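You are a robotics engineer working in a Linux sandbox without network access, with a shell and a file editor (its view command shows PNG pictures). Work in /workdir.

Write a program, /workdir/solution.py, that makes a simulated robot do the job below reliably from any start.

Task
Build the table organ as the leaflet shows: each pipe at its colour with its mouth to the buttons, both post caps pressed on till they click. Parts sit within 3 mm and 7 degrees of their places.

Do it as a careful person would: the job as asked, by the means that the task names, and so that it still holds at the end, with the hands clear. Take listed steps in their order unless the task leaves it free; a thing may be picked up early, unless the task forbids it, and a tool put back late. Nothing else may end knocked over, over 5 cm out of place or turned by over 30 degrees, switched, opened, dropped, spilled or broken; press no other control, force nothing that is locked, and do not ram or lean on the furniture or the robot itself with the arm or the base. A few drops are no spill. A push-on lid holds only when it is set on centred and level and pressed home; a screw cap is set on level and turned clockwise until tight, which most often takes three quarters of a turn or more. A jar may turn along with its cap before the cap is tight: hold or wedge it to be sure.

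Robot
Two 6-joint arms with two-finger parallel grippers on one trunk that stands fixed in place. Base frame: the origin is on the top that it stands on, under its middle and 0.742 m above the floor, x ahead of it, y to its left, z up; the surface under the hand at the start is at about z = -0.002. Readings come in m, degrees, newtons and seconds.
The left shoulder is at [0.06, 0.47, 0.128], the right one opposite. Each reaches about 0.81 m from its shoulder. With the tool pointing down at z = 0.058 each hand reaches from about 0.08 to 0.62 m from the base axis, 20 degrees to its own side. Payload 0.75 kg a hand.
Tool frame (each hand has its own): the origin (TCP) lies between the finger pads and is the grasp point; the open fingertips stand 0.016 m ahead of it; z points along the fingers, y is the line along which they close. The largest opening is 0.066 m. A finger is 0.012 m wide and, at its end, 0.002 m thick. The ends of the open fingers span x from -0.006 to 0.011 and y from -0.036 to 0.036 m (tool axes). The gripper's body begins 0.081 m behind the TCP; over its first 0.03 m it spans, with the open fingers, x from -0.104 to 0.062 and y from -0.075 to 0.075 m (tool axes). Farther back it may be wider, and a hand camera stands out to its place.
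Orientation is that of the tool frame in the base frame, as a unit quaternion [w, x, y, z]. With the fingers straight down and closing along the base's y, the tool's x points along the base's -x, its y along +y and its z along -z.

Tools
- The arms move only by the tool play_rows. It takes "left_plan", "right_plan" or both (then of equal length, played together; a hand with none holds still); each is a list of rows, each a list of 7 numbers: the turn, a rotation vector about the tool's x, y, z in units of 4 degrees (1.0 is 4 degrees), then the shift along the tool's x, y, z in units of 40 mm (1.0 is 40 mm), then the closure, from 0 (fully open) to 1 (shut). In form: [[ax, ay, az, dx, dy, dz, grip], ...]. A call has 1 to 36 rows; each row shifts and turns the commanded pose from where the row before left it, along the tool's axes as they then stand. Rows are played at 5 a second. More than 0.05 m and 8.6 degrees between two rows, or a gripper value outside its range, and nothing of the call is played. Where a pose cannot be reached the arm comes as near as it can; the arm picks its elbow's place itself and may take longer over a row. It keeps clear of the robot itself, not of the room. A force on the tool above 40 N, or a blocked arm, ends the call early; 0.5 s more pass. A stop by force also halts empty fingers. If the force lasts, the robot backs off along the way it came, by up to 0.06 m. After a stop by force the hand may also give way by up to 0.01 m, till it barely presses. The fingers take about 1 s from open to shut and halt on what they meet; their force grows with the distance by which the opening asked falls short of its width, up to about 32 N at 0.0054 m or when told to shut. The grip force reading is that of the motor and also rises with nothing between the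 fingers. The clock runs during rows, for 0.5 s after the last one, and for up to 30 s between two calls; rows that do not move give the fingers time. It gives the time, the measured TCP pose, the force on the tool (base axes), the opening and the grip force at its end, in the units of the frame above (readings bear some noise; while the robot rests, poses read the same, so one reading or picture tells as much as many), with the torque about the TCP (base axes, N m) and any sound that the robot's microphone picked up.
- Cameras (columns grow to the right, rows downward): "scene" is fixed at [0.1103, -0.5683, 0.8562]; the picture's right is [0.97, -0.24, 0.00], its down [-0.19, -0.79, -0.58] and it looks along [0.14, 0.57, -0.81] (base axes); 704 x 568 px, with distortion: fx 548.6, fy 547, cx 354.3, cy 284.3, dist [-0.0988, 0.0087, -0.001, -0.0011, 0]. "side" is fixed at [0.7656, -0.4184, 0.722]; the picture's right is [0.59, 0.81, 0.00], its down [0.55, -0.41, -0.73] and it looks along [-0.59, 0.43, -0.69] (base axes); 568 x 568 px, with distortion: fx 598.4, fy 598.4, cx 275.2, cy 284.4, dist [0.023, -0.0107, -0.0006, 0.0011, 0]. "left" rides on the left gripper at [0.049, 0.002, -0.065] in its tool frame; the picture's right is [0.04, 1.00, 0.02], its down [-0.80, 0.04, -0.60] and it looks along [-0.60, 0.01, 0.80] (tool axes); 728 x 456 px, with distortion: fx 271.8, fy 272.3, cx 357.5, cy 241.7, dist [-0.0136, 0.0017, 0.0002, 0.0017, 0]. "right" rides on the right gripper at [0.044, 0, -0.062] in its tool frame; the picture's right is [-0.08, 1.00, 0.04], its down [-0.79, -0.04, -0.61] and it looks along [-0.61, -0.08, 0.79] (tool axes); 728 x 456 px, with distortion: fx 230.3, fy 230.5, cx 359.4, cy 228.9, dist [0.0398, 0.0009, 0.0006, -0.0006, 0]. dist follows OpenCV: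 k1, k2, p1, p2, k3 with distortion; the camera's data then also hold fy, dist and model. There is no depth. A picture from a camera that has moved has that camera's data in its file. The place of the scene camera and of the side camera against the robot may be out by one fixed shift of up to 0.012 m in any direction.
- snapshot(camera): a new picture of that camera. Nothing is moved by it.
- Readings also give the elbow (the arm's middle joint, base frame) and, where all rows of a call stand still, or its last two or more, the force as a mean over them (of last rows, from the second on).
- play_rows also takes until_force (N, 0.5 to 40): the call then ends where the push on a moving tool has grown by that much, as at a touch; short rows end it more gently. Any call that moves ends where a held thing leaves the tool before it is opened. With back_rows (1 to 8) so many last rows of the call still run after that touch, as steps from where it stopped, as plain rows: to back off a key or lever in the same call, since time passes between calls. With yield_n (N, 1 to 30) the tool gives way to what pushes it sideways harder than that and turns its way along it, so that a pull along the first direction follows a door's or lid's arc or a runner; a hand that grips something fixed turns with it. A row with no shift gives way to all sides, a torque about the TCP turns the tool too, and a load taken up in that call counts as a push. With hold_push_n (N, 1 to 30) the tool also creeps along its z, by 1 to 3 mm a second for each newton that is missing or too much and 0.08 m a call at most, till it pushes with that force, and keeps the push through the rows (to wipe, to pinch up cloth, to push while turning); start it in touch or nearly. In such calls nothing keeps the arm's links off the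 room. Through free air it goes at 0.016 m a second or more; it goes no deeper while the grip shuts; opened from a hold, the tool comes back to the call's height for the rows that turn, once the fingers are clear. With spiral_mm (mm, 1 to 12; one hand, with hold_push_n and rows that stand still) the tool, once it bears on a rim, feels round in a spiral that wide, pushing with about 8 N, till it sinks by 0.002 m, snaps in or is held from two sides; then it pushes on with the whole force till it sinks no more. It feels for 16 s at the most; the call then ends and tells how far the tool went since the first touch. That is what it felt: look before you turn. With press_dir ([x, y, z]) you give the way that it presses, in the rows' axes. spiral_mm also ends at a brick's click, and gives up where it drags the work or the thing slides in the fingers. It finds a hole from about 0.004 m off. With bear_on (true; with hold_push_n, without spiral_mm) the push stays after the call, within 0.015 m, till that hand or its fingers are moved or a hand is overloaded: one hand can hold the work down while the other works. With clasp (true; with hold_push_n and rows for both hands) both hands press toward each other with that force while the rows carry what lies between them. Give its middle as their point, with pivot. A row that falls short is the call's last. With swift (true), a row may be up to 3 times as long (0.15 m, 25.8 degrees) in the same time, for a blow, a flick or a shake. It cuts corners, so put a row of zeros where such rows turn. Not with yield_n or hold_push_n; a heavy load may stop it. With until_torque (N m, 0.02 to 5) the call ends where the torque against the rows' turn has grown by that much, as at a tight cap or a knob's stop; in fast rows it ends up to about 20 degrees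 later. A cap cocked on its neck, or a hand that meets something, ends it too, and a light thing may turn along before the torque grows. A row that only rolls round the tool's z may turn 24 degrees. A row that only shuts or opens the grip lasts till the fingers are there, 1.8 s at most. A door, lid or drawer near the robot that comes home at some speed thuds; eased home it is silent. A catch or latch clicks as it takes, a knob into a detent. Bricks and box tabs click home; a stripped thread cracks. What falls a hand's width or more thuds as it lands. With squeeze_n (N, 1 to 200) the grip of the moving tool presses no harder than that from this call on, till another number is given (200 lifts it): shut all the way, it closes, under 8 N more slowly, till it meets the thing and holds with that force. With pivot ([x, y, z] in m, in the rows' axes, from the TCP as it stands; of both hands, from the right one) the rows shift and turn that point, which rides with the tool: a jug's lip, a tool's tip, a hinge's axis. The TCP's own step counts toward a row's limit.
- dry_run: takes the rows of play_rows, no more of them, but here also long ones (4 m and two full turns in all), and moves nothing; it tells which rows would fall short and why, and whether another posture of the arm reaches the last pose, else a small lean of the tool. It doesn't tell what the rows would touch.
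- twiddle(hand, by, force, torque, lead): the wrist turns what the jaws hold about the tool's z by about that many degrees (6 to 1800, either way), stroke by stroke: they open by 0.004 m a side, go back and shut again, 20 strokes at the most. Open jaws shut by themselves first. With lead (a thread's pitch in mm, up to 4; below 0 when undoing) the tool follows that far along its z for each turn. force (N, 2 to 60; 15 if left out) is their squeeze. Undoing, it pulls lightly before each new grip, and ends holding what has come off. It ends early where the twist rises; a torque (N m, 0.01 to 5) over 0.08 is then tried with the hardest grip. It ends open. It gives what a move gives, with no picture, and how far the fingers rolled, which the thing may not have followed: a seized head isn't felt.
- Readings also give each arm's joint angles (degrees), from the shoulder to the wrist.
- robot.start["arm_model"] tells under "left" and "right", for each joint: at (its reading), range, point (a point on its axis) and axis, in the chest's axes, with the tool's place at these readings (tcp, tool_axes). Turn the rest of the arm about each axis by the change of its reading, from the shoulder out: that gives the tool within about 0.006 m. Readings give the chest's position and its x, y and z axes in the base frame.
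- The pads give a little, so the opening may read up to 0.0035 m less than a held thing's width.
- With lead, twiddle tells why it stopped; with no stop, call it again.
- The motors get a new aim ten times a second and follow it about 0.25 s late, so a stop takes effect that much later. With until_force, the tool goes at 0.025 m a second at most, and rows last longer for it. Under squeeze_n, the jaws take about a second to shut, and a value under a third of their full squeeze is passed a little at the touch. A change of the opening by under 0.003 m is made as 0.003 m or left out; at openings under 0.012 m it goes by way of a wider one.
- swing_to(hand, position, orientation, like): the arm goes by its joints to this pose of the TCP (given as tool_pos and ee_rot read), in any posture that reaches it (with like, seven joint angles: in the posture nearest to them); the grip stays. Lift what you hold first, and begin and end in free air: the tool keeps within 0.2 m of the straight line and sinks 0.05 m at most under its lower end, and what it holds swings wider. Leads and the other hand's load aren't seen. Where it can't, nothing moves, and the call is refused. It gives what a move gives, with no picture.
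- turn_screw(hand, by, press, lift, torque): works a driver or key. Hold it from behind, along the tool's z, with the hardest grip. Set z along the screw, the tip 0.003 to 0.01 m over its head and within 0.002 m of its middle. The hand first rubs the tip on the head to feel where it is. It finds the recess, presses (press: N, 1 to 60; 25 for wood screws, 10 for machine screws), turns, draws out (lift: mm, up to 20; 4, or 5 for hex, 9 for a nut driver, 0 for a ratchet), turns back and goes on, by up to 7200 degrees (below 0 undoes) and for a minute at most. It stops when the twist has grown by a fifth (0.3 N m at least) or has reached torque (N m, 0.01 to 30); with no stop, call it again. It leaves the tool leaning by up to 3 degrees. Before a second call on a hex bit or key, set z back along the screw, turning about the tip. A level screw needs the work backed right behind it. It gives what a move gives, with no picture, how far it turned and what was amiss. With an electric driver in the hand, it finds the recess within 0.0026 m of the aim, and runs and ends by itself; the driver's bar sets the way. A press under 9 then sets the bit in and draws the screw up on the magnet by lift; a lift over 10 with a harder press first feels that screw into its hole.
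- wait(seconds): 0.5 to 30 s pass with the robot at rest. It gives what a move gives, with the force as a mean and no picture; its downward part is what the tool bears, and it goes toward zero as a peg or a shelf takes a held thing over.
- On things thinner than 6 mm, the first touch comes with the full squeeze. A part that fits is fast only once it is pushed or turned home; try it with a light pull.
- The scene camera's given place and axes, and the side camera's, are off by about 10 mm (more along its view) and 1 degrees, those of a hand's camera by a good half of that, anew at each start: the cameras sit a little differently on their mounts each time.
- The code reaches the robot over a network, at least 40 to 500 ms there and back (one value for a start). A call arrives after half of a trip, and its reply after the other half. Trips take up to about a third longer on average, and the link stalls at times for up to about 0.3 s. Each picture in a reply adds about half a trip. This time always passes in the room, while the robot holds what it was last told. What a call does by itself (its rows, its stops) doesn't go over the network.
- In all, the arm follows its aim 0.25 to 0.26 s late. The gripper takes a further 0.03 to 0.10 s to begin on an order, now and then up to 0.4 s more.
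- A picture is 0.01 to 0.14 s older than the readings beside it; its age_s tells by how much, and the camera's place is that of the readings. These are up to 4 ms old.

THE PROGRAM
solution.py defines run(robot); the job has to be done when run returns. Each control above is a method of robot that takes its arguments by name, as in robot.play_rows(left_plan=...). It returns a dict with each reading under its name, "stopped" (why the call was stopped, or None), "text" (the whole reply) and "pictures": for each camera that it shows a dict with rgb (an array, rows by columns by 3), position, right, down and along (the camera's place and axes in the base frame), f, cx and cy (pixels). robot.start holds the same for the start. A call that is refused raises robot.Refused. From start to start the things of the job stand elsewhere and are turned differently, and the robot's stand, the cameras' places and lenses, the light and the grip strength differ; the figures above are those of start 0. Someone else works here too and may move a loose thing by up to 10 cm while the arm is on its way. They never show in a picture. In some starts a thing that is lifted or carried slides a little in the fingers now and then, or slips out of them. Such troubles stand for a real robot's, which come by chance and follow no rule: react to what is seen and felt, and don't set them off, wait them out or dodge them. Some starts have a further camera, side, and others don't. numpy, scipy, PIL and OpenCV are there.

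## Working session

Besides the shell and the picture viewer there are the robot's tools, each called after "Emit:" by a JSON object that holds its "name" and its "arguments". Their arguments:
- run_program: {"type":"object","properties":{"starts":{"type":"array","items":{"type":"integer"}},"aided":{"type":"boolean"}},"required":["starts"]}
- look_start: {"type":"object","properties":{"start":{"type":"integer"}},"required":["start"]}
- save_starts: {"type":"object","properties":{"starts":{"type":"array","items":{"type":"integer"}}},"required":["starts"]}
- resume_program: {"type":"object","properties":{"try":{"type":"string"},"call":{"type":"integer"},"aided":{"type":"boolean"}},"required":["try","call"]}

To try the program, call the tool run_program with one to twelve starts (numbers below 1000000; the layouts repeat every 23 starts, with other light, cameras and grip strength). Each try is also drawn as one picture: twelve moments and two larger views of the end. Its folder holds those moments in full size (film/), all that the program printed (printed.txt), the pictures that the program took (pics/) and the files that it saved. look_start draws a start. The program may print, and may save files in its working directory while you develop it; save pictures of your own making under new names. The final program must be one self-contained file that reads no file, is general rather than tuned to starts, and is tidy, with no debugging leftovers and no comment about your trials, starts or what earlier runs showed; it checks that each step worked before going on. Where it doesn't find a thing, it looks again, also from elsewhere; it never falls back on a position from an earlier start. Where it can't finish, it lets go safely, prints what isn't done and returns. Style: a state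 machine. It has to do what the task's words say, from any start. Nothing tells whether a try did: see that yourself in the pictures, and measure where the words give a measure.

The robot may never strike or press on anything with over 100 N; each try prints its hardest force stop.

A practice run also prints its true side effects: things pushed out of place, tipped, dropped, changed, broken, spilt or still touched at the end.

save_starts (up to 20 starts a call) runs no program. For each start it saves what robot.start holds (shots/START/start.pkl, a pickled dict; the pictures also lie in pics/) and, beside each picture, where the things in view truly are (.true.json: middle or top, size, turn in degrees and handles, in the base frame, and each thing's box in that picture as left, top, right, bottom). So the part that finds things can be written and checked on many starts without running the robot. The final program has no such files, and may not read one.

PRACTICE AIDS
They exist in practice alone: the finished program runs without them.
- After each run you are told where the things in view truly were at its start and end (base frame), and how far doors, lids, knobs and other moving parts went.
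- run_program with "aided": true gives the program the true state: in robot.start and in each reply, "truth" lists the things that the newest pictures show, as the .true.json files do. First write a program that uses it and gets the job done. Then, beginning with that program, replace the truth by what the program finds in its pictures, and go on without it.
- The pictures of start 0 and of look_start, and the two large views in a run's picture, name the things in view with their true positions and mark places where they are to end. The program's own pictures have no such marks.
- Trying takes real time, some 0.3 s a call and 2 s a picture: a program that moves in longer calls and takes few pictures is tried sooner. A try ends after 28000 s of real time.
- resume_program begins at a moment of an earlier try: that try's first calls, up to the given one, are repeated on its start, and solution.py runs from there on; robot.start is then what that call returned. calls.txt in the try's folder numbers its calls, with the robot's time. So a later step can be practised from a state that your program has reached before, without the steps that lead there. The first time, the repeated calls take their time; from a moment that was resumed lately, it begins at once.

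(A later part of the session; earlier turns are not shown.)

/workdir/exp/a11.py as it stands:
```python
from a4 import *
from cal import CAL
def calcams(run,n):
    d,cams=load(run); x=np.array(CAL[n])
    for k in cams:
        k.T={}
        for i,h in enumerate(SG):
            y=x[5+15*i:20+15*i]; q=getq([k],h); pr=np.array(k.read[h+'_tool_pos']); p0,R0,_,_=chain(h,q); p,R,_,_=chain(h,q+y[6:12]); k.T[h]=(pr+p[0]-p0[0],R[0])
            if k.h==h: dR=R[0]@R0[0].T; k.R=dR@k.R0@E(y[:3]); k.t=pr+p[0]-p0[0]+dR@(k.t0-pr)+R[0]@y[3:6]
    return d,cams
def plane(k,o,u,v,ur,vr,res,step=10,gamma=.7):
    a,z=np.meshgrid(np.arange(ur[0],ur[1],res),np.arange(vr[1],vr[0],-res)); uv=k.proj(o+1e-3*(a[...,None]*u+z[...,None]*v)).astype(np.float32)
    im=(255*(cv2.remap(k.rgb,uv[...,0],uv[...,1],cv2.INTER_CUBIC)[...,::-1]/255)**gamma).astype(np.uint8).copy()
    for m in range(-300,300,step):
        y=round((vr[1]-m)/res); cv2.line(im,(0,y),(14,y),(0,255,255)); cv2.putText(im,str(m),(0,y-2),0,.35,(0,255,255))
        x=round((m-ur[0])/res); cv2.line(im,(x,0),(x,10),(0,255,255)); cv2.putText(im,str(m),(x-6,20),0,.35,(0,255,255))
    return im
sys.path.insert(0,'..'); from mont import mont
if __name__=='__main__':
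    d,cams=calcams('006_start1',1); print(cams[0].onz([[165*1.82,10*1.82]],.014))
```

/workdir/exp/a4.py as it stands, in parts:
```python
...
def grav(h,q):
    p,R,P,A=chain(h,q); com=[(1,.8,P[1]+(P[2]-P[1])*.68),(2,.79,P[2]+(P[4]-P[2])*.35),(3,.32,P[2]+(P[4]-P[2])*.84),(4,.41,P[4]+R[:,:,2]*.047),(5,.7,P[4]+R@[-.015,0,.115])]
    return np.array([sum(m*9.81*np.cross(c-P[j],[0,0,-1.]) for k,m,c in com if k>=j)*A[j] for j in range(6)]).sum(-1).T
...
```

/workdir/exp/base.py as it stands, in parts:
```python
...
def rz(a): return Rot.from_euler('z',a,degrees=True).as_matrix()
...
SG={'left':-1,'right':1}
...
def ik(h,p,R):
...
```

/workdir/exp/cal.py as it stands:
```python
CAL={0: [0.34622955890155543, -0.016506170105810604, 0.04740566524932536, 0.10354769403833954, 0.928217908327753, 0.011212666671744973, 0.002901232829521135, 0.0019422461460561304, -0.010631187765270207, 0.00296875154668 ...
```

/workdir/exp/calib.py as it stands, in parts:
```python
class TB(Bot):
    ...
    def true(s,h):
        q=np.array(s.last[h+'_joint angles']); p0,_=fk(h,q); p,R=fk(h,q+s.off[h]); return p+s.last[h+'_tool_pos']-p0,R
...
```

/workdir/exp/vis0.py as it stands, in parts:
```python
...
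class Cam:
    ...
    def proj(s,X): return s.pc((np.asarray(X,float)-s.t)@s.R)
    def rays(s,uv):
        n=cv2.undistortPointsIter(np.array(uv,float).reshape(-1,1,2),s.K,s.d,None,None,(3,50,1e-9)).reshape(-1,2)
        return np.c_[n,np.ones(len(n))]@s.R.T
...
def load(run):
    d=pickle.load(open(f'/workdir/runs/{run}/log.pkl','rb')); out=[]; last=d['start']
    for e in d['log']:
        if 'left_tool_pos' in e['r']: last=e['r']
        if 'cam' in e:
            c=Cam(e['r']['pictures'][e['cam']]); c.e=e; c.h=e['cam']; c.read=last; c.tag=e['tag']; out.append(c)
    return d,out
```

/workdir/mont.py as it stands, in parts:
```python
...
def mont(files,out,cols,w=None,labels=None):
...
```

View /workdir/tmp/m1.png

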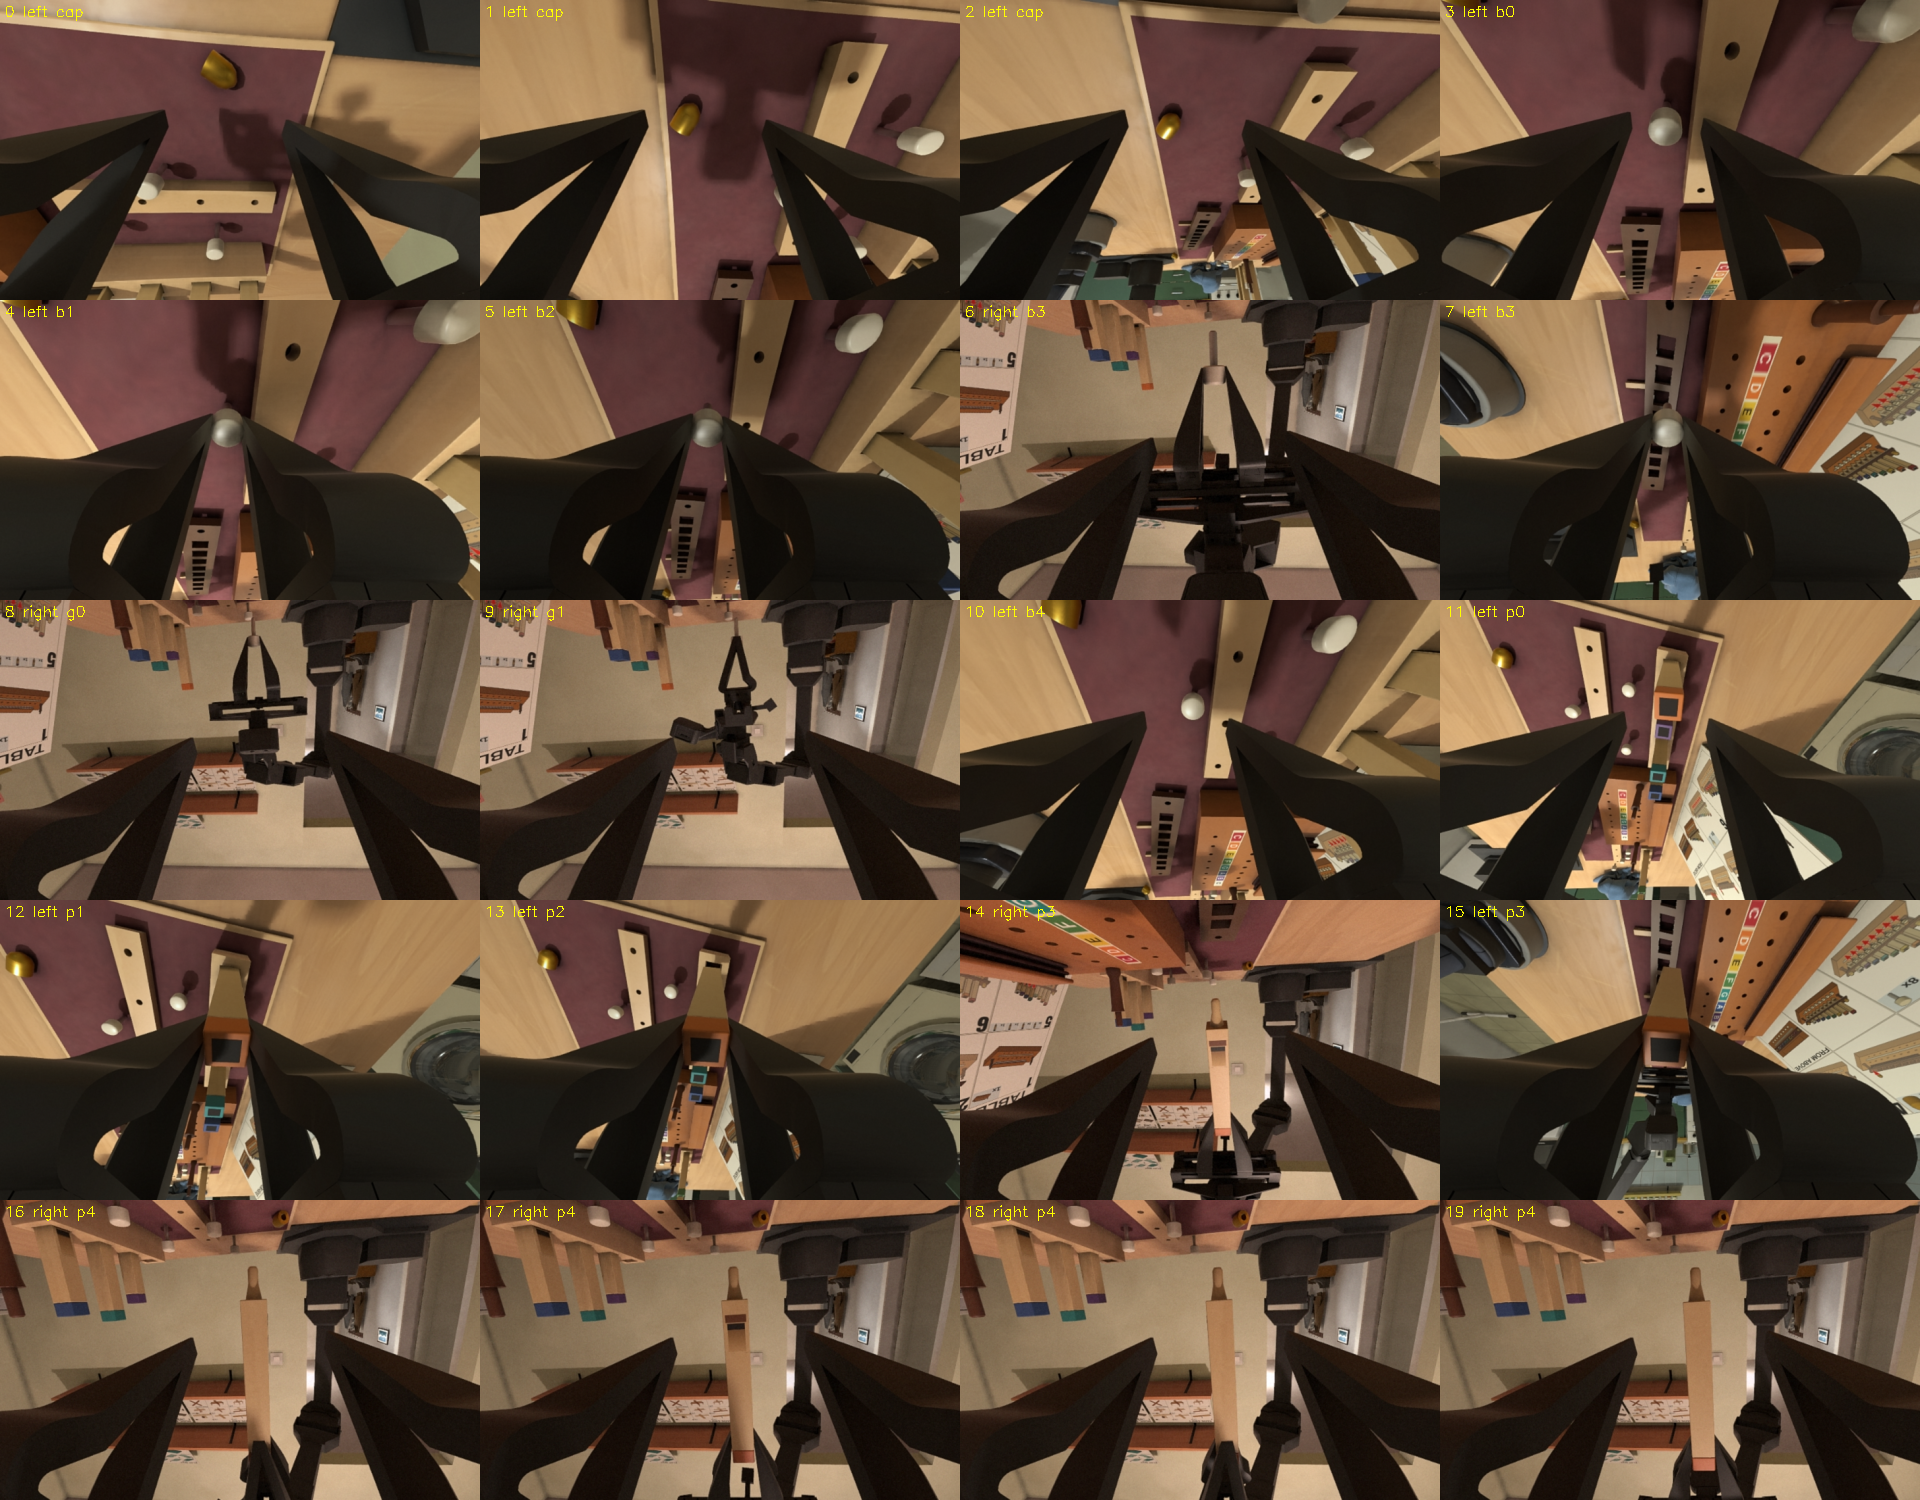

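View /workdir/start0/pics/000_scene.png

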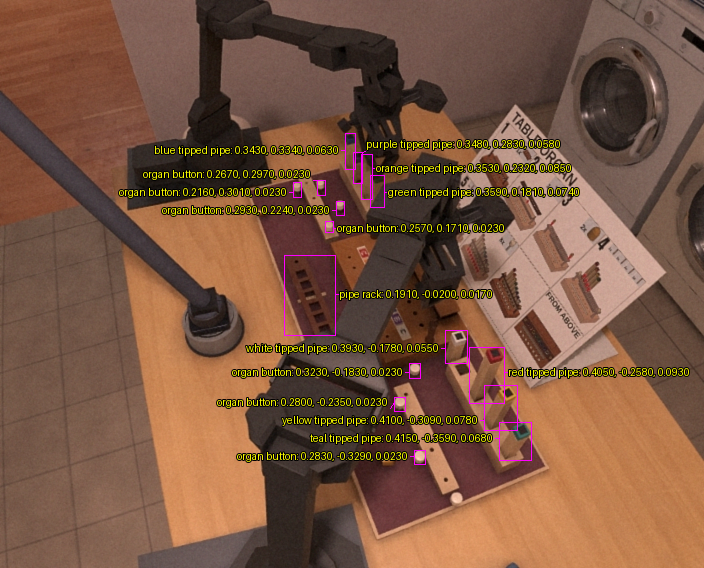

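```bash
cd /workdir/exp; cat > t1.py <<'E'
from a11 import *
d,cams=calcams('010_start1',1)
def tri(ks,uvs):
    A=np.zeros((3,3));b=np.zeros(3)
    for k,uv in zip(ks,uvs):
        r=k.rays([uv])[0]; r/=np.linalg.norm(r); M=np.eye(3)-np.outer(r,r); A+=M;b+=M@k.t
    return np.linalg.solve(A,b)
f=728/480
c=tri([cams[0],cams[1],cams[2]],np.array([[219,69],[685-480,118],[1169-960,125]])*f); print(c)
ims=[]
for i in (0,1,2,11,12,13):
    k=cams[i]; r=c-k.t; r/=np.linalg.norm(r); v=np.array([0,1,0.]); v=v-r*(v@r); v/=np.linalg.norm(v); u=np.cross(r,v); print(i,r)
    ims.append(plane(k,c,u,v,(-20,20),(-20,20),.125,5))
mont(ims,'../tmp/m1.png',3)
ims=[]
k=cams[6]; p,R=k.T['left']; ims.append(plane(k,p,R[:,1],-R[:,2],(-20,20),(-55,15),.1,5))
k=cams[17]; p,R=k.T['left']; ims.append(plane(k,p,R[:,1],-R[:,2],(-20,20),(-170,-100),.1,5))
ims.append(plane(k,p+np.array([0,-.0098,0]),R[:,1],-R[:,2],(-20,20),(-170,-100),.1,5))
k=cams[16]; p,R=k.T['left']; ims.append(plane(k,p,R[:,0],-R[:,2],(-20,20),(-170,-100),.1,5))
mont(ims,'../tmp/m2.png',4)
E
python3 t1.py
```

```text
[0.18 0.29 0.01]
0 [ 0.03 -0.08 -1.  ]
1 [-0.14 -0.2  -0.97]
2 [-0.12 -0.62 -0.78]
11 [-0.62 -0.24 -0.75]
12 [-0.69 -0.27 -0.68]
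13 [-0.62 -0.24 -0.75]
```

View /workdir/tmp/m1.png

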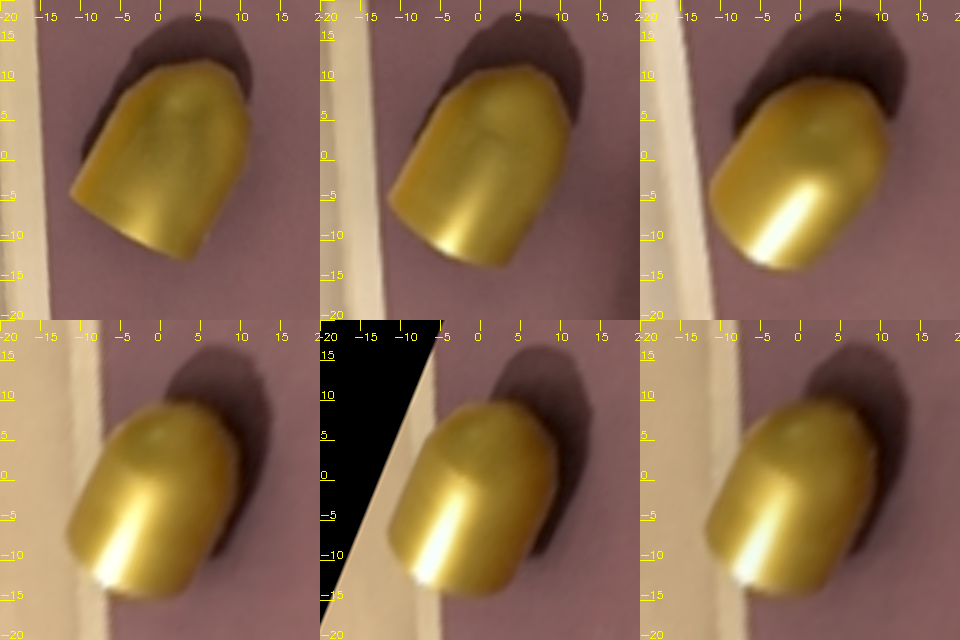

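View /workdir/tmp/m2.png

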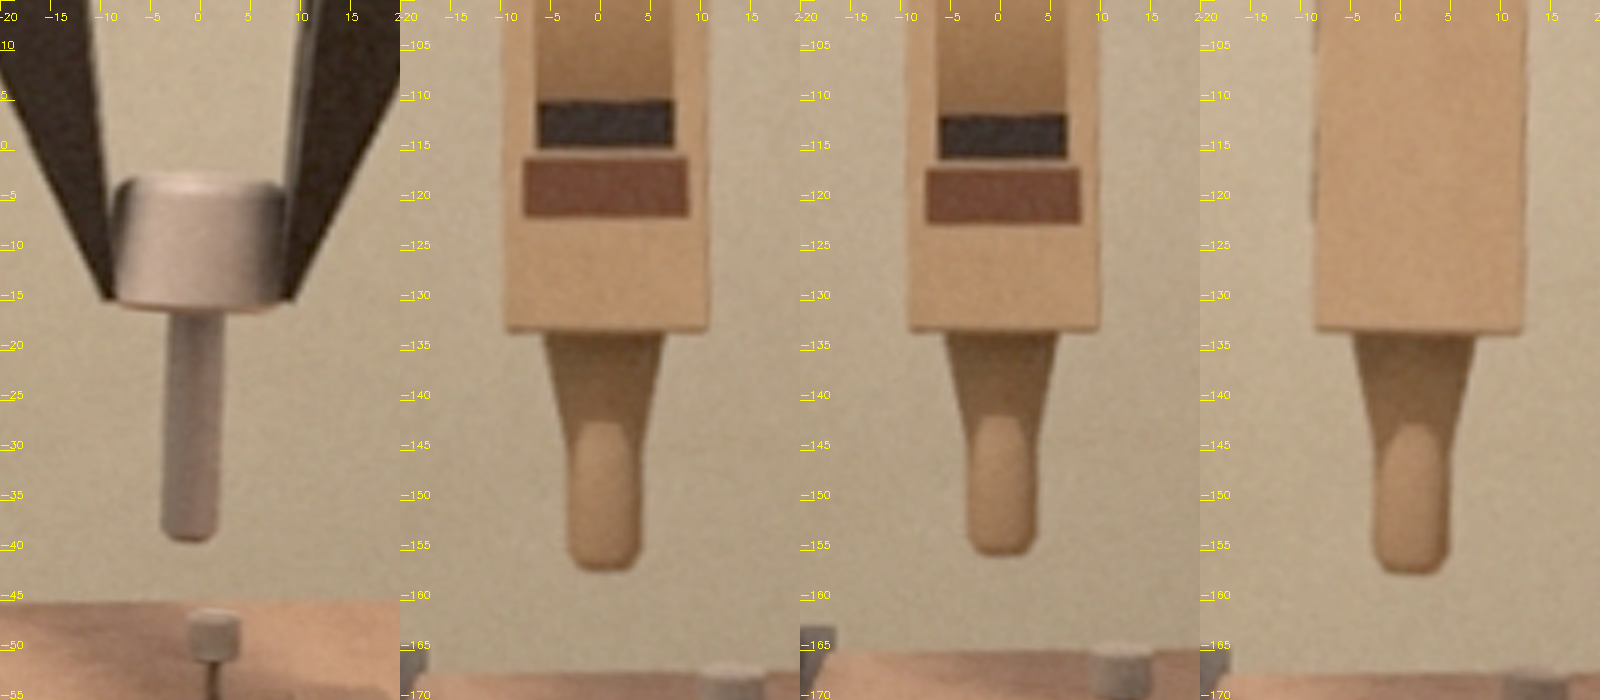

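```bash
cd /workdir/exp; cat > t1.py <<'E'
from a11 import *
import json
d,cams=calcams('010_start1',1)
T={t['name']:t for t in json.load(open('../shots/1/pics/000_left.true.json'))['things']}
print(T['pipe rack'],CAL[1][:5]); 
for t in T.values(): print(t['name'],t['centre'],t.get('yaw'),t.get('foot_top_z'),t['size'])
t=T['pipe rack']; c=np.array(t['centre'])+[0,0,.0044]; R=rz(t['yaw'])
ims=[]
k=cams[8]; p,Rt=k.T['left']; ims.append(plane(k,p,Rt[:,1],-Rt[:,2],(-120,120),(-30,260),.4,20))
k=cams[9]; p,Rt=k.T['left']; ims.append(plane(k,p,Rt[:,0],-Rt[:,2],(-130,110),(-30,260),.4,20))
k=cams[6]; p,Rt=k.T['left']; ims.append(plane(k,p,Rt[:,1],-Rt[:,2],(-80,80),(-25,120),.25,10))
mont(ims,'../tmp/m2.png',3)
ims=[]
for i in (7,15):
    ims.append(plane(cams[i],c,R[:,0],R[:,1],(-160,160),(-30,30),.2,10))
d,cams=calcams('006_start1',1)
sc=[]
for k in cams:
    uv=k.proj(c+np.outer([-.15,-.1,.1,.15],R[:,0])); sc.append(((uv[:,0]>0)&(uv[:,0]<728)&(uv[:,1]>0)&(uv[:,1]<170)).sum())
print(sc)
for i in np.argsort(sc)[::-1][:2]: ims.append(plane(cams[i],c,R[:,0],R[:,1],(-160,160),(-30,30),.2,10))
mont(ims,'../tmp/m1.png',1)
E
python3 t1.py
```

```text
{'name': 'pipe rack', 'centre': [0.236, -0.04, 0.018], 'size': [0.294, 0.043, 0.009], 'yaw': 85.0, 'tilt': 0, 'foot_top_z': [0.014, 0.022], 'box': [122, -6, 402, 70]} [0.38609861694614744, -0.03545354510350943, 0.04837330380865738, 0.035621409197220254, 0.9781602676782809]
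pipe rack [0.236, -0.04, 0.018] 85.0 [0.014, 0.022] [0.294, 0.043, 0.009]
red tipped pipe [0.431, -0.404, 0.098] -82.0 [0.006, 0.191] [0.02, 0.02, 0.185]
organ button [0.345, -0.355, 0.024] -100.0 [0.006, 0.043] [0.018, 0.018, 0.037]
orange tipped pipe [0.407, 0.33, 0.089] 7.0 [0.006, 0.173] [0.02, 0.02, 0.167]
yellow tipped pipe [0.429, -0.35, 0.082] 92.0 [0.006, 0.158] [0.02, 0.02, 0.153]
green tipped pipe [0.426, -0.242, 0.078] -4.0 [0.006, 0.15] [0.02, 0.02, 0.145]
teal tipped pipe [0.41, 0.222, 0.071] 92.0 [0.006, 0.137] [0.02, 0.02, 0.131]
blue tipped pipe [0.412, 0.168, 0.066] -90.0 [0.006, 0.126] [0.02, 0.02, 0.12]
purple tipped pipe [0.408, 0.276, 0.061] 92.0 [0.006, 0.115] [0.02, 0.02, 0.11]
white tipped pipe [0.427, -0.296, 0.058] -92.0 [0.006, 0.11] [0.02, 0.02, 0.104]
[np.int64(2), np.int64(2), np.int64(2), np.int64(2), np.int64(0), np.int64(0), np.int64(0), np.int64(0), np.int64(0), np.int64(0), np.int64(2), np.int64(1), np.int64(1), np.int64(0), np.int64(1), np.int64(0), np.int64(0), np.int64(1), np.int64(2), np.int64(0), np.int64(2), np.int64(2), np.int64(2), np.int64(0), np.int64(2), np.int64(0), np.int64(0), np.int64(0), np.int64(0), np.int64(0), np.int64(0), np.int64(0), np.int64(0), np.int64(0), np.int64(0), np.int64(0), np.int64(0), np.int64(0), np.int64(0), np.int64(2), np.int64(2), np.int64(2), np.int64(2), np.int64(1), np.int64(0), np.int64(0), np.int64(0), np.int64(0), np.int64(0), np.int64(0), np.int64(0), np.int64(0), np.int64(2), np.int64(1), np.int64(2), np.int64(2), np.int64(2), np.int64(0), np.int64(2), np.int64(1), np.int64(0), np.int64(0), np.int64(1), np.int64(2), np.int64(2), np.int64(0), np.int64(0), np.int64(0), np.int64(0), np.int64(0), np.int64(0), np.int64(0), np.int64(0), np.int64(0), np.int64(0), np.int64(0), np.int64(0), np.int64(0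)]
```

View /workdir/tmp/m1.png

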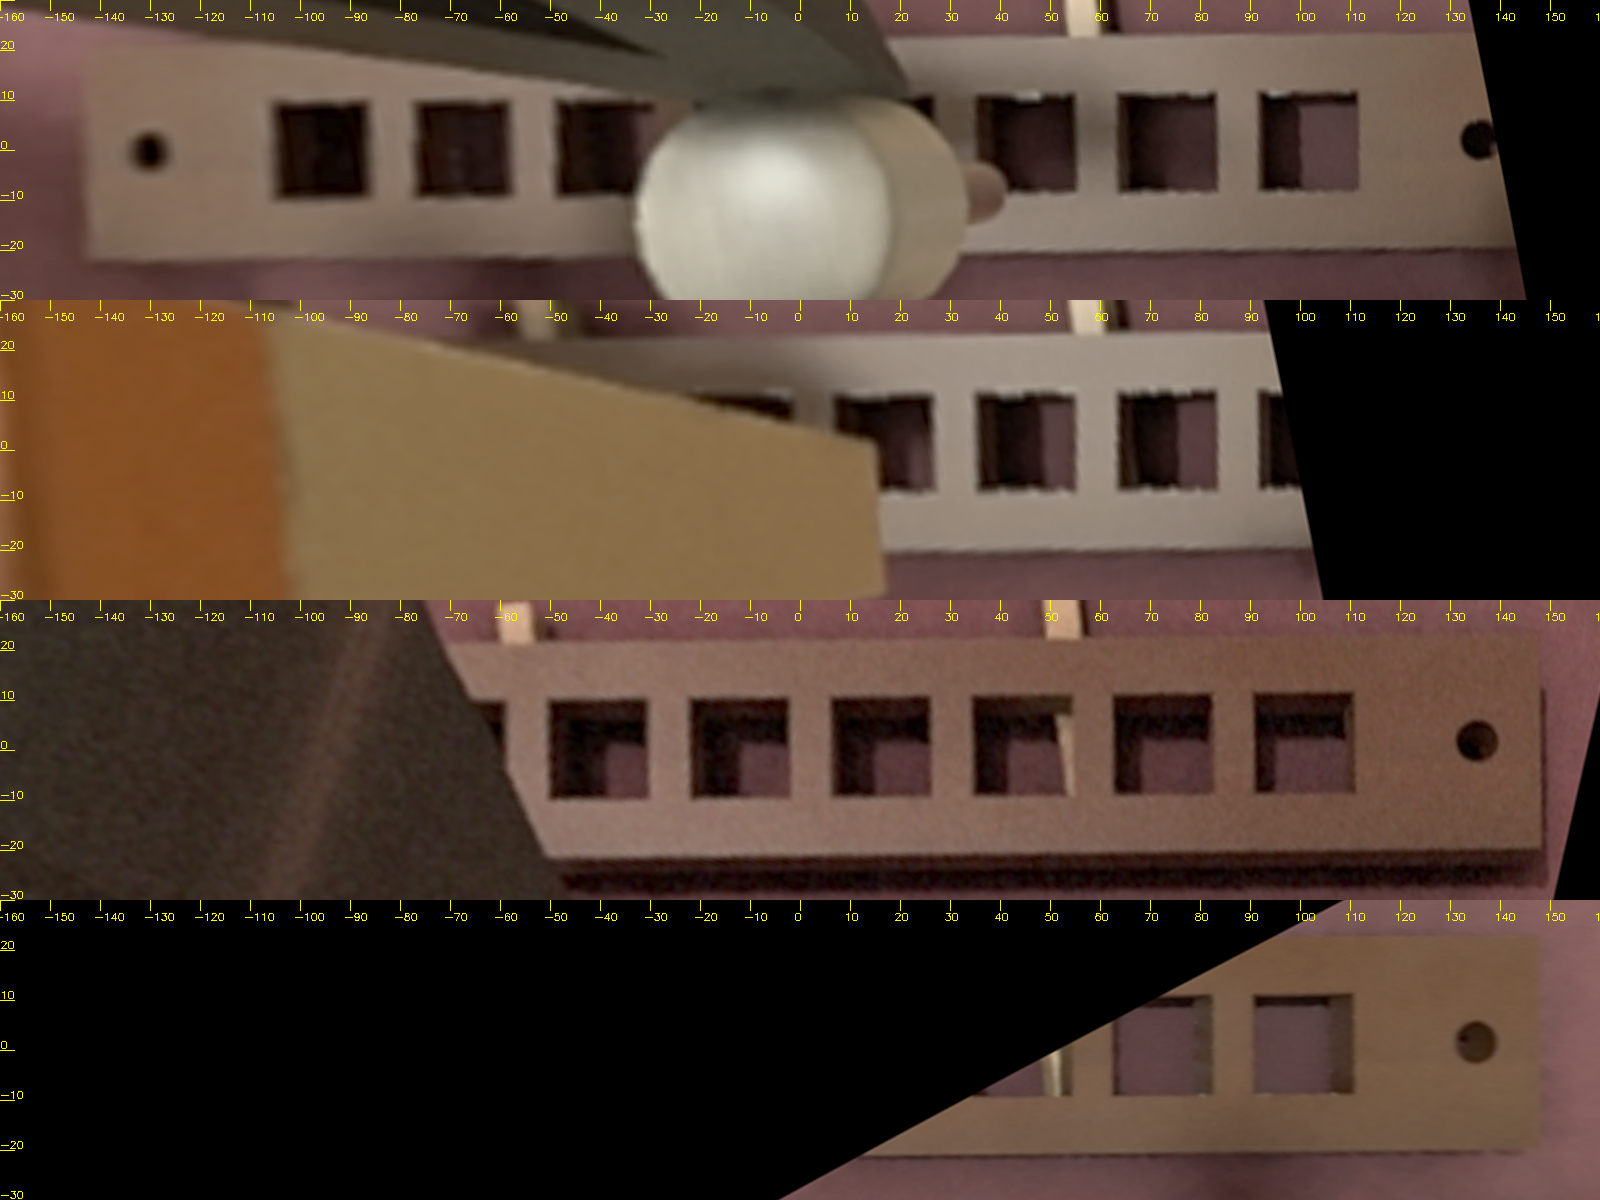

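View /workdir/tmp/m2.png

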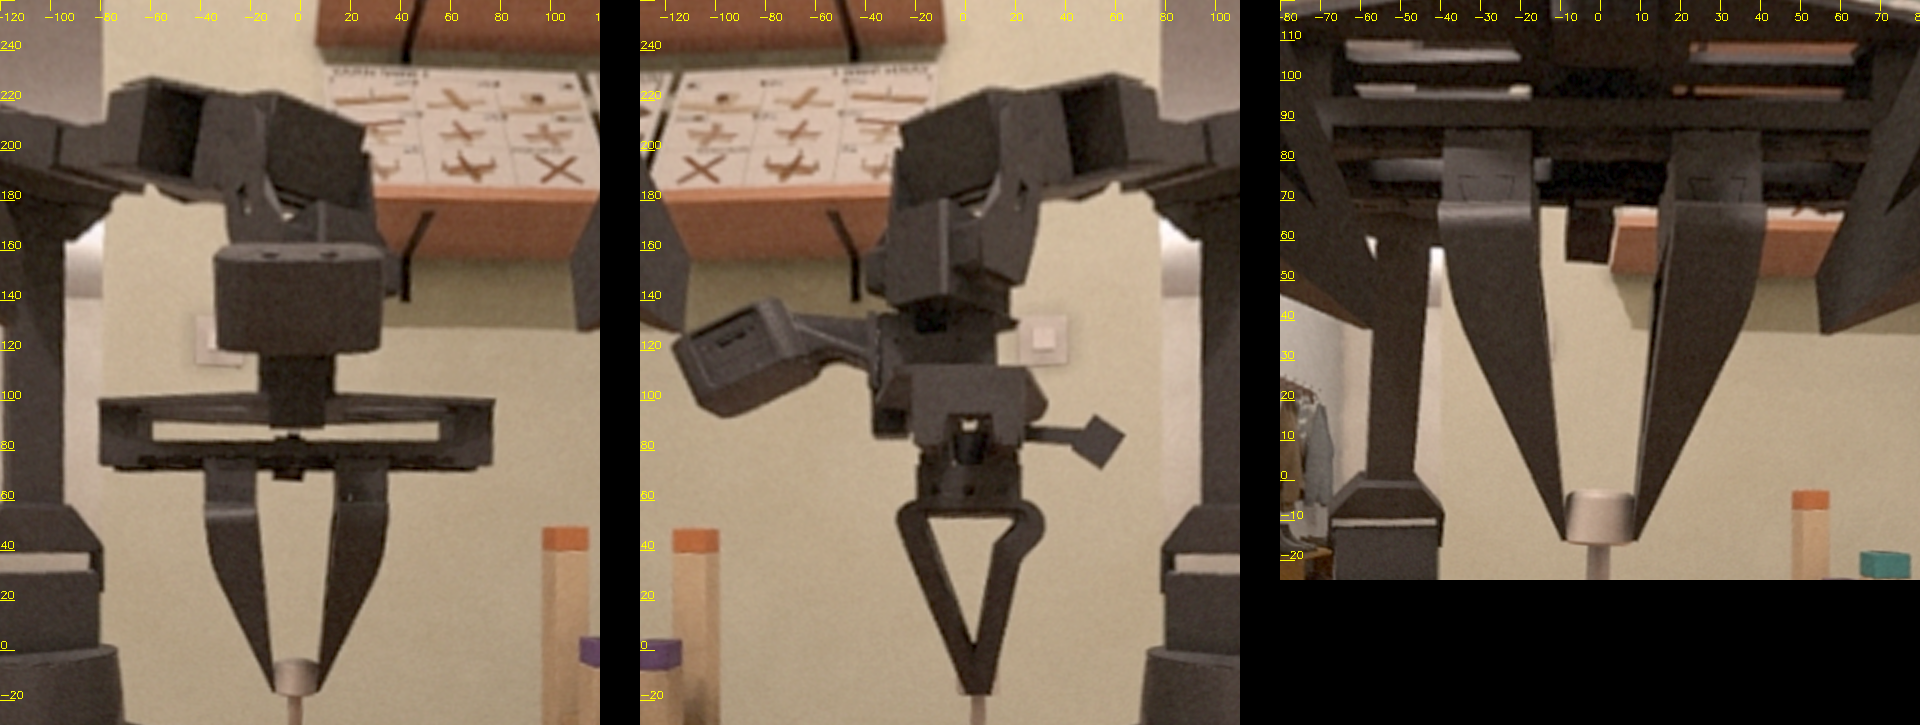

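```bash
cd /workdir/exp; cat > t2.py <<'E'
from a11 import *
import json,glob
np.set_printoptions(precision=0,suppress=True,linewidth=220)
for n in range(20):
    T={}
    for f in glob.glob(f'../shots/{n}/pics/*.true.json'):
        for t in json.load(open(f))['things']: T[(t['name'],tuple(t['centre']))]=t
    T=list(T.values()); P=np.array([t['centre'] for t in T if 'tipped' in t['name']]); P=P[np.argsort(P[:,1])]
    if len(P)<8: print(n,len(P)); continue
    s=[t['size'][2] for t in T if 'red' in t['name']][0]/.189
    c=np.median((P+P[::-1])/2,0); d=(P[::-1]-P)[:4]; yaw=np.median(np.degrees(np.arctan2(d[:,1],d[:,0])))-90
    L=lambda p:((np.array(p)-c)@rz(yaw)/s*1e3+[34,0,0])[:2]
    o=c+rz(yaw)@[-.034*s,0,0]
    odd=[L(p) for p in P if abs(L(p)[0]-34)>3 or min(abs(abs(L(p)[1])-np.array([210,265,320,375])))>3]
    print(n,'s%.2f'%s,o[:2]*1e3,'%.0f'%yaw,'rack',*[(L(t['centre']),round(t['yaw']-yaw)) for t in T if 'rack' in t['name']][0],'odd',*odd,'tilt',max(t['tilt'] for t in T),'B',*[L(t['centre']) for t in T if 'button' in t['name']])
d,cams=calcams('010_start1',1); x=CAL[1]; o=np.array(x[:3]); R=rz(np.degrees(x[3]))*x[4]
ims=[plane(cams[11],o+R@[0,0,0.0],R[:,1],R[:,0],(-300,450),(-220,280),1,50),plane(cams[13],o+R@[0,0,-.044],R[:,1],R[:,0],(-300,450),(-220,280),1,50),plane(cams[8],o,R[:,0],R[:,2],(-400,350),(-100,400),1,50),plane(cams[16],o+R@[.017,0,0],R[:,1],R[:,2],(100,475),(-70,180),.5,20)]
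mont(ims,'../tmp/m1.png',2)
E
python3 t2.py
```

```text
0 s0.93 [348. -16.] 6 rack [-168.   13.] 91 odd [  31. -178.] tilt 0 B [-76. 210.] [-31. 262.] [-51. 343.] [-105.  353.] [ -45. -176.] [ -97. -226.] [-104. -327.]
1 s0.98 [385. -38.] 2 rack [-153.    3.] 83 odd tilt 0 B [-29. 223.] [-109.  285.] [-23. 335.] [-112.  429.] [ -30. -239.] [ -30. -284.] [ -52. -322.]
2 s0.96 [377.   6.] 13 rack [-166.   -0.] 90 odd tilt 0 B [-46. 238.] [-76. 265.] [-76. 321.] [-76. 375.] [   2. -196.] [ -27. -240.] [ -15. -301.]
3 s0.96 [410. -14.] 6 rack [-164.  -24.] 92 odd tilt 0 B [-76. 210.] [-11. 225.] [-113.  279.] [ -2. 395.] [ -51. -198.] [ -41. -282.] [ -76. -320.]
4 s0.94 [381. -13.] 11 rack [-162.   11.] 91 odd tilt 0 B [-29. 248.] [-76. 264.] [-32. 303.] [-41. 379.] [ -69. -185.] [ -36. -253.] [ -21. -358.]
5 s0.98 [379. -14.] 8 rack [-155.  -25.] 96 odd tilt 0 B [-26. 198.] [-53. 258.] [-31. 300.] [-25. 338.] [ -33. -190.] [ -76. -265.] [ -24. -274.]
6 s0.96 [427.  71.] 5 rack [-155.   24.] 91 odd tilt 0 B [ -5. 186.] [-94. 253.] [-125.  279.] [-50. 405.] [ -29. -184.] [-110. -282.] [ -56. -316.]
7 s0.98 [396.  12.] 2 rack [-156.   10.] 89 odd tilt 0 B [-50. 200.] [-27. 243.] [-77. 320.] [-72. 416.] [ -57. -207.] [ -29. -279.] [ -44. -313.]
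8 s0.95 [416.  94.] 4 rack [-166.    0.] 90 odd tilt 0 B [-24. 224.] [-57. 284.] [-77. 319.] [-89. 449.] [ -57. -190.] [  -8. -266.] [-108. -314.]
9 s0.96 [388. -13.] 0 rack [-167.   16.] 92 odd tilt 0 B [-18. 250.] [-76. 265.] [-39. 351.] [ 85. 450.] [ -22. -233.] [-100. -267.] [ -53. -330.]
10 s0.96 [399. -42.] 4 rack [-158.    7.] 88 odd tilt 0 B [-76. 210.] [-130.  267.] [ -2. 302.] [ -2. 384.] [ -51. -230.] [ -76. -265.] [ -34. -265.]
11 s0.93 [403. -48.] -2 rack [-159.   17.] -86 odd tilt 0 B [-99. 209.] [-46. 269.] [-58. 332.] [-18. 390.] [ -45. -182.] [-110. -261.] [ -39. -308.]
12 s0.95 [430.  20.] -1 rack [-169.   -6.] 90 odd tilt 0 B [-76. 209.] [-76. 265.] [-121.  339.] [-48. 407.] [ -95. -173.] [ -75. -265.] [ -95. -320.]
13 s0.95 [415.  26.] 1 rack [-155.   -1.] 91 odd tilt 0 B [-15. 181.] [-96. 254.] [-42. 270.] [-24. 398.] [ -72. -186.] [ -46. -306.] [  -2. -352.]
14 s0.96 [400.  -7.] -5 rack [-161.   -5.] 93 odd tilt 0 B [-43. 209.] [ -6. 239.] [-23. 293.] [-28. 392.] [   2. -226.] [ -53. -280.] [   5. -285.]
15 s0.93 [406. -55.] -4 rack [-166.    0.] 90 odd tilt 0 B [-56. 238.] [ -5. 290.] [-76. 319.] [-122.  398.] [ -48. -207.] [  -7. -249.] [ -27. -338.]
16 s0.98 [380. -12.] 11 rack [-147.   16.] 83 odd tilt 0 B [-21. 198.] [-104.  231.] [-42. 304.] [-35. 354.] [ -75. -210.] [-109. -238.] [ -43. -343.]
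17 s0.99 [390.  -2.] 9 rack [-166.   -0.] 90 odd tilt 0 B [-16. 179.] [-40. 262.] [-117.  305.] [-33. 368.] [  13. -176.] [ -27. -238.] [ -36. -328.]
18 s0.93 [391. -23.] 2 rack [-166.   -0.] 90 odd tilt 0 B [-30. 212.] [-99. 269.] [-26. 290.] [-45. 393.] [ -77. -210.] [  -8. -239.] [ -95. -311.]
19 s0.95 [433. -15.] -6 rack [-169.   18.] 89 odd tilt 0 B [-15. 219.] [-47. 259.] [-124.  302.] [-73. 456.] [ -76. -209.] [ -26. -267.] [ -41. -322.]
```

View /workdir/tmp/m1.png

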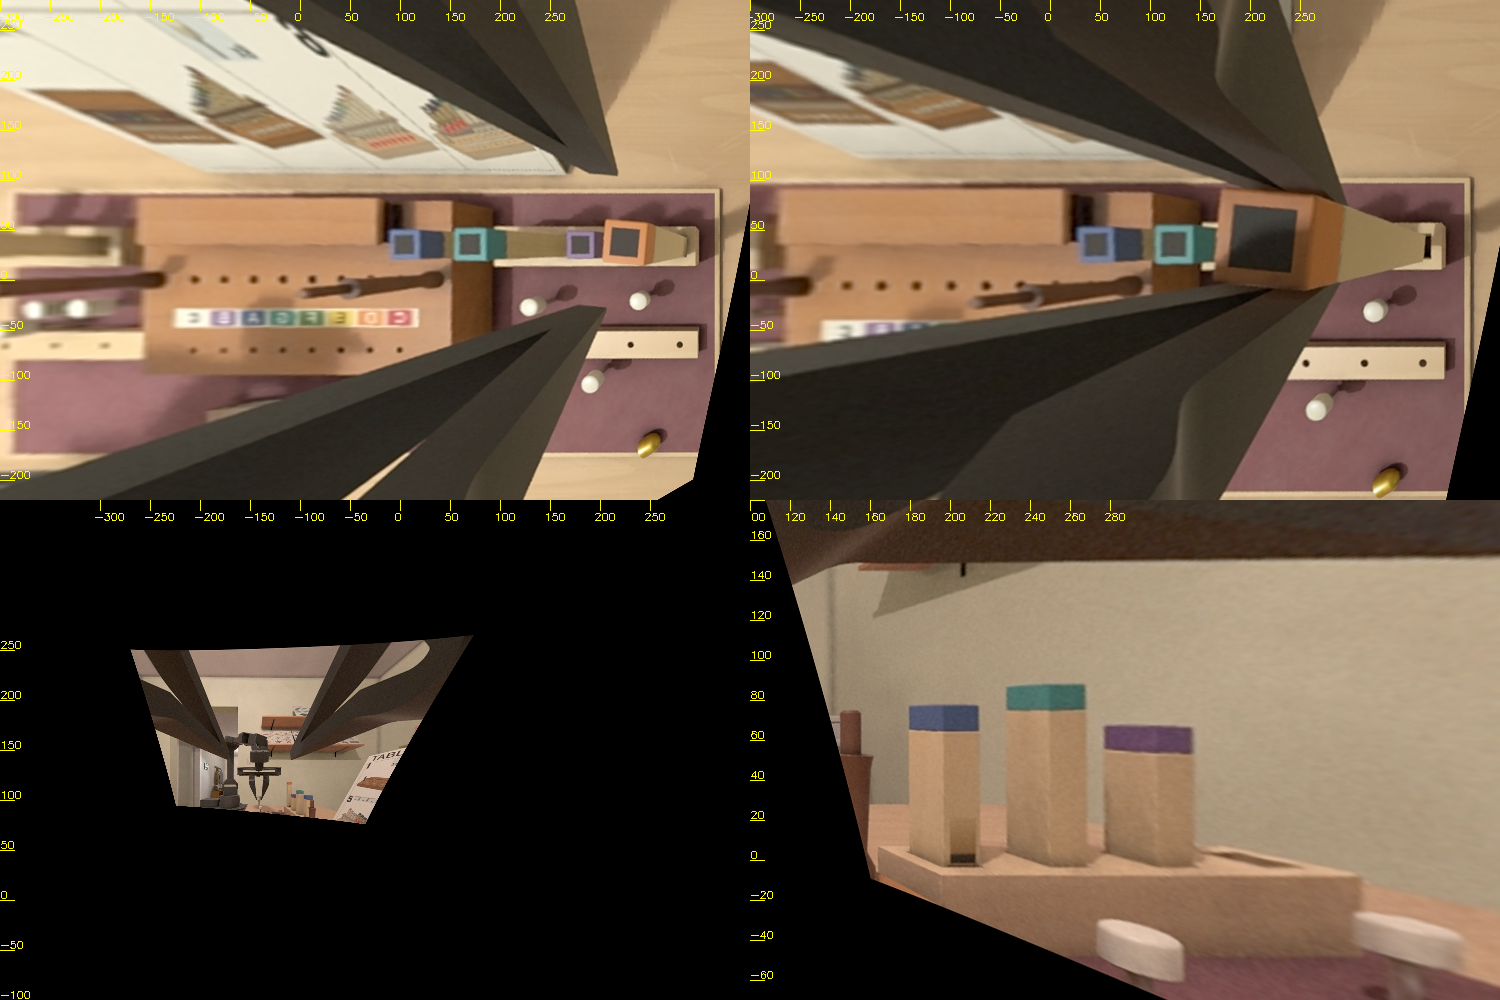

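```bash
cd /workdir/exp; cat > t3.py <<'E'
from a4 import *
for run in ['006_start0','006_start1','006_start2']:
    d=pickle.load(open(f'/workdir/runs/{run}/log.pkl','rb'))
    for h in SG:
        s=SG[h]; sg=np.array([s,1,1,s,1,s]); I=[0,1,3,4,5,6]
        L=[e for e in d['log'] if e.get('hand')==h and e['tag']!='grip']
        Q=np.array([np.array(e['r'][h+'_joint angles'])[I]*sg for e in L]); C=np.array([ik(h,*e['cmd'][h])[I]*sg for e in L]); G=grav(h,np.radians(Q)); D=np.diff(Q,axis=0,prepend=Q[:1])
        out=[]
        for j in range(6):
            m=(np.abs(D[:,j])>2)&(np.abs(Q-C).max(1)<6); A=np.c_[G[m,j],np.sign(D[m,j])]; y=(Q-C)[m,j]; c=np.linalg.lstsq(A,y,rcond=None)[0]; out.append('%5.2f %5.2f (%.2f)'%(*c,np.std(y-A@c)))
        print(run[-1],h[0],len(L),' | '.join(out))
print(G.min(0),G.max(0))
d=pickle.load(open(f'/workdir/runs/010_start1/log.pkl','rb'))
print(d['log'][0]['r']['text'][:700]); print([ (e['tag'],e['r'].get('time_s')) for e in d['log'][:16]]); print(d['log'][0]['r'].keys())
for e in d['log']:
    if e['tag']=='grip': print(e['r']['left_opening'],e['r']['left_gripper_force'])
E
python3 t3.py; grep -h swing ../runs/00[6-9]*/calls.txt | head -5
```

```text
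0 l 56  0.00 -0.26 (0.36) |  0.05 -0.63 (0.68) | -0.09 -0.66 (0.97) |  0.03 -0.25 (0.61) |  1.63 -0.28 (0.66) | -4.19 -0.37 (0.23)
0 r 55  0.00 -0.36 (0.20) |  0.05 -0.70 (0.30) | -0.00 -0.58 (0.30) | -1.19 -0.22 (0.24) |  0.23 -0.21 (0.26) | -2.41 -0.29 (0.24)
1 l 56  0.00 -0.20 (0.28) |  0.03 -0.62 (0.43) | -0.07 -0.16 (1.43) | -0.33 -0.10 (0.26) |  0.95 -0.05 (0.72) | -0.45 -0.20 (0.29)
1 r 56  0.00 -0.17 (0.22) |  0.03 -0.52 (0.28) | -0.03 -0.54 (0.38) | -0.79 -0.21 (0.29) |  1.15 -0.16 (0.30) | -10.00 -0.36 (0.33)
2 l 56  0.00 -0.19 (0.10) |  0.07 -0.68 (0.25) | -0.08 -0.40 (0.46) | -0.69 -0.20 (0.20) |  1.24 -0.07 (0.35) | -2.03 -0.41 (0.17)
2 r 56  0.00 -0.32 (0.31) |  0.03 -0.73 (0.46) |  0.02 -0.70 (0.68) |  0.37 -0.05 (0.55) |  0.18 -0.30 (0.57) |  2.96 -0.43 (0.54)
[ 0.    2.11  4.74 -0.51 -0.01 -0.07] [ 0.   11.44  5.26  0.45  0.5   0.04]
time_s: 3.6
left_tool_pos: [0.284, 0.054, 0.2799]
left_ee_rot: [-0.006, 0.003, 1.0, 0.01]
left_force: [-3.1, 4.2, -3.4]
left_moment: [-0.04, -0.11, 0.03]
left_opening: 0.0659
left_gripper_force: 0.0
left_joint angles: [61.7, 30.6, 0.0, 35.1, 0.1, 115.7, 61.4]
left_elbow: [0.157, 0.2909, 0.3559]
right_tool_pos: [0.2431, -0.0461, 0.1967]
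right_ee_rot: [-0.433, 0.59, -0.536, -0.42]
right_force: [3.9, 5.5, -2.0]
right_moment: [-0.07, 0.07, -0.14]
right_opening: 0.0659
right_gripper_force: 0.0
right_joint angles: [50.7, -0.5, 0.0, 126.7, -71.9, -41.8, 49.2]
right_elbow: [0.0959, -0.4261, 0.428]
chest position: [0.0001, -0.0, 0.1279]
chest axes: [[1.0, 0.0, 0.0], [0.0, 1.0, 0.0], [0.0, 0.0, 1.0]]
[('swing', 3.6), ('swing', 5.9), ('move', 8.1), ('cap', None), ('move', 11.8), ('cap', None), ('move', 14.1), ('cap', None), ('grip', 16.0), ('move', 17.5), ('move', 18.5), ('move', 19.5), ('move', 20.4), ('move', 22.6), ('move', 23.6), ('b0', None)]
dict_keys(['stopped', 'text', 'time_s', 'left_tool_pos', 'left_ee_rot', 'left_force', 'left_moment', 'left_opening', 'left_gripper_force', 'left_joint angles', 'left_elbow', 'right_tool_pos', 'right_ee_rot', 'right_force', 'right_moment', 'right_opening', 'right_gripper_force', 'right_joint angles', 'right_elbow', 'chest position', 'chest axes', 'truth', 'pictures'])
0.04 0.0
0.0163 33.3
0.0462 0.1
0.0185 32.8
1 1.7 s swing_to
2 3.1 s swing_to
1 1.7 s swing_to
2 3.3 s swing_to
4 6.2 s swing_to
```

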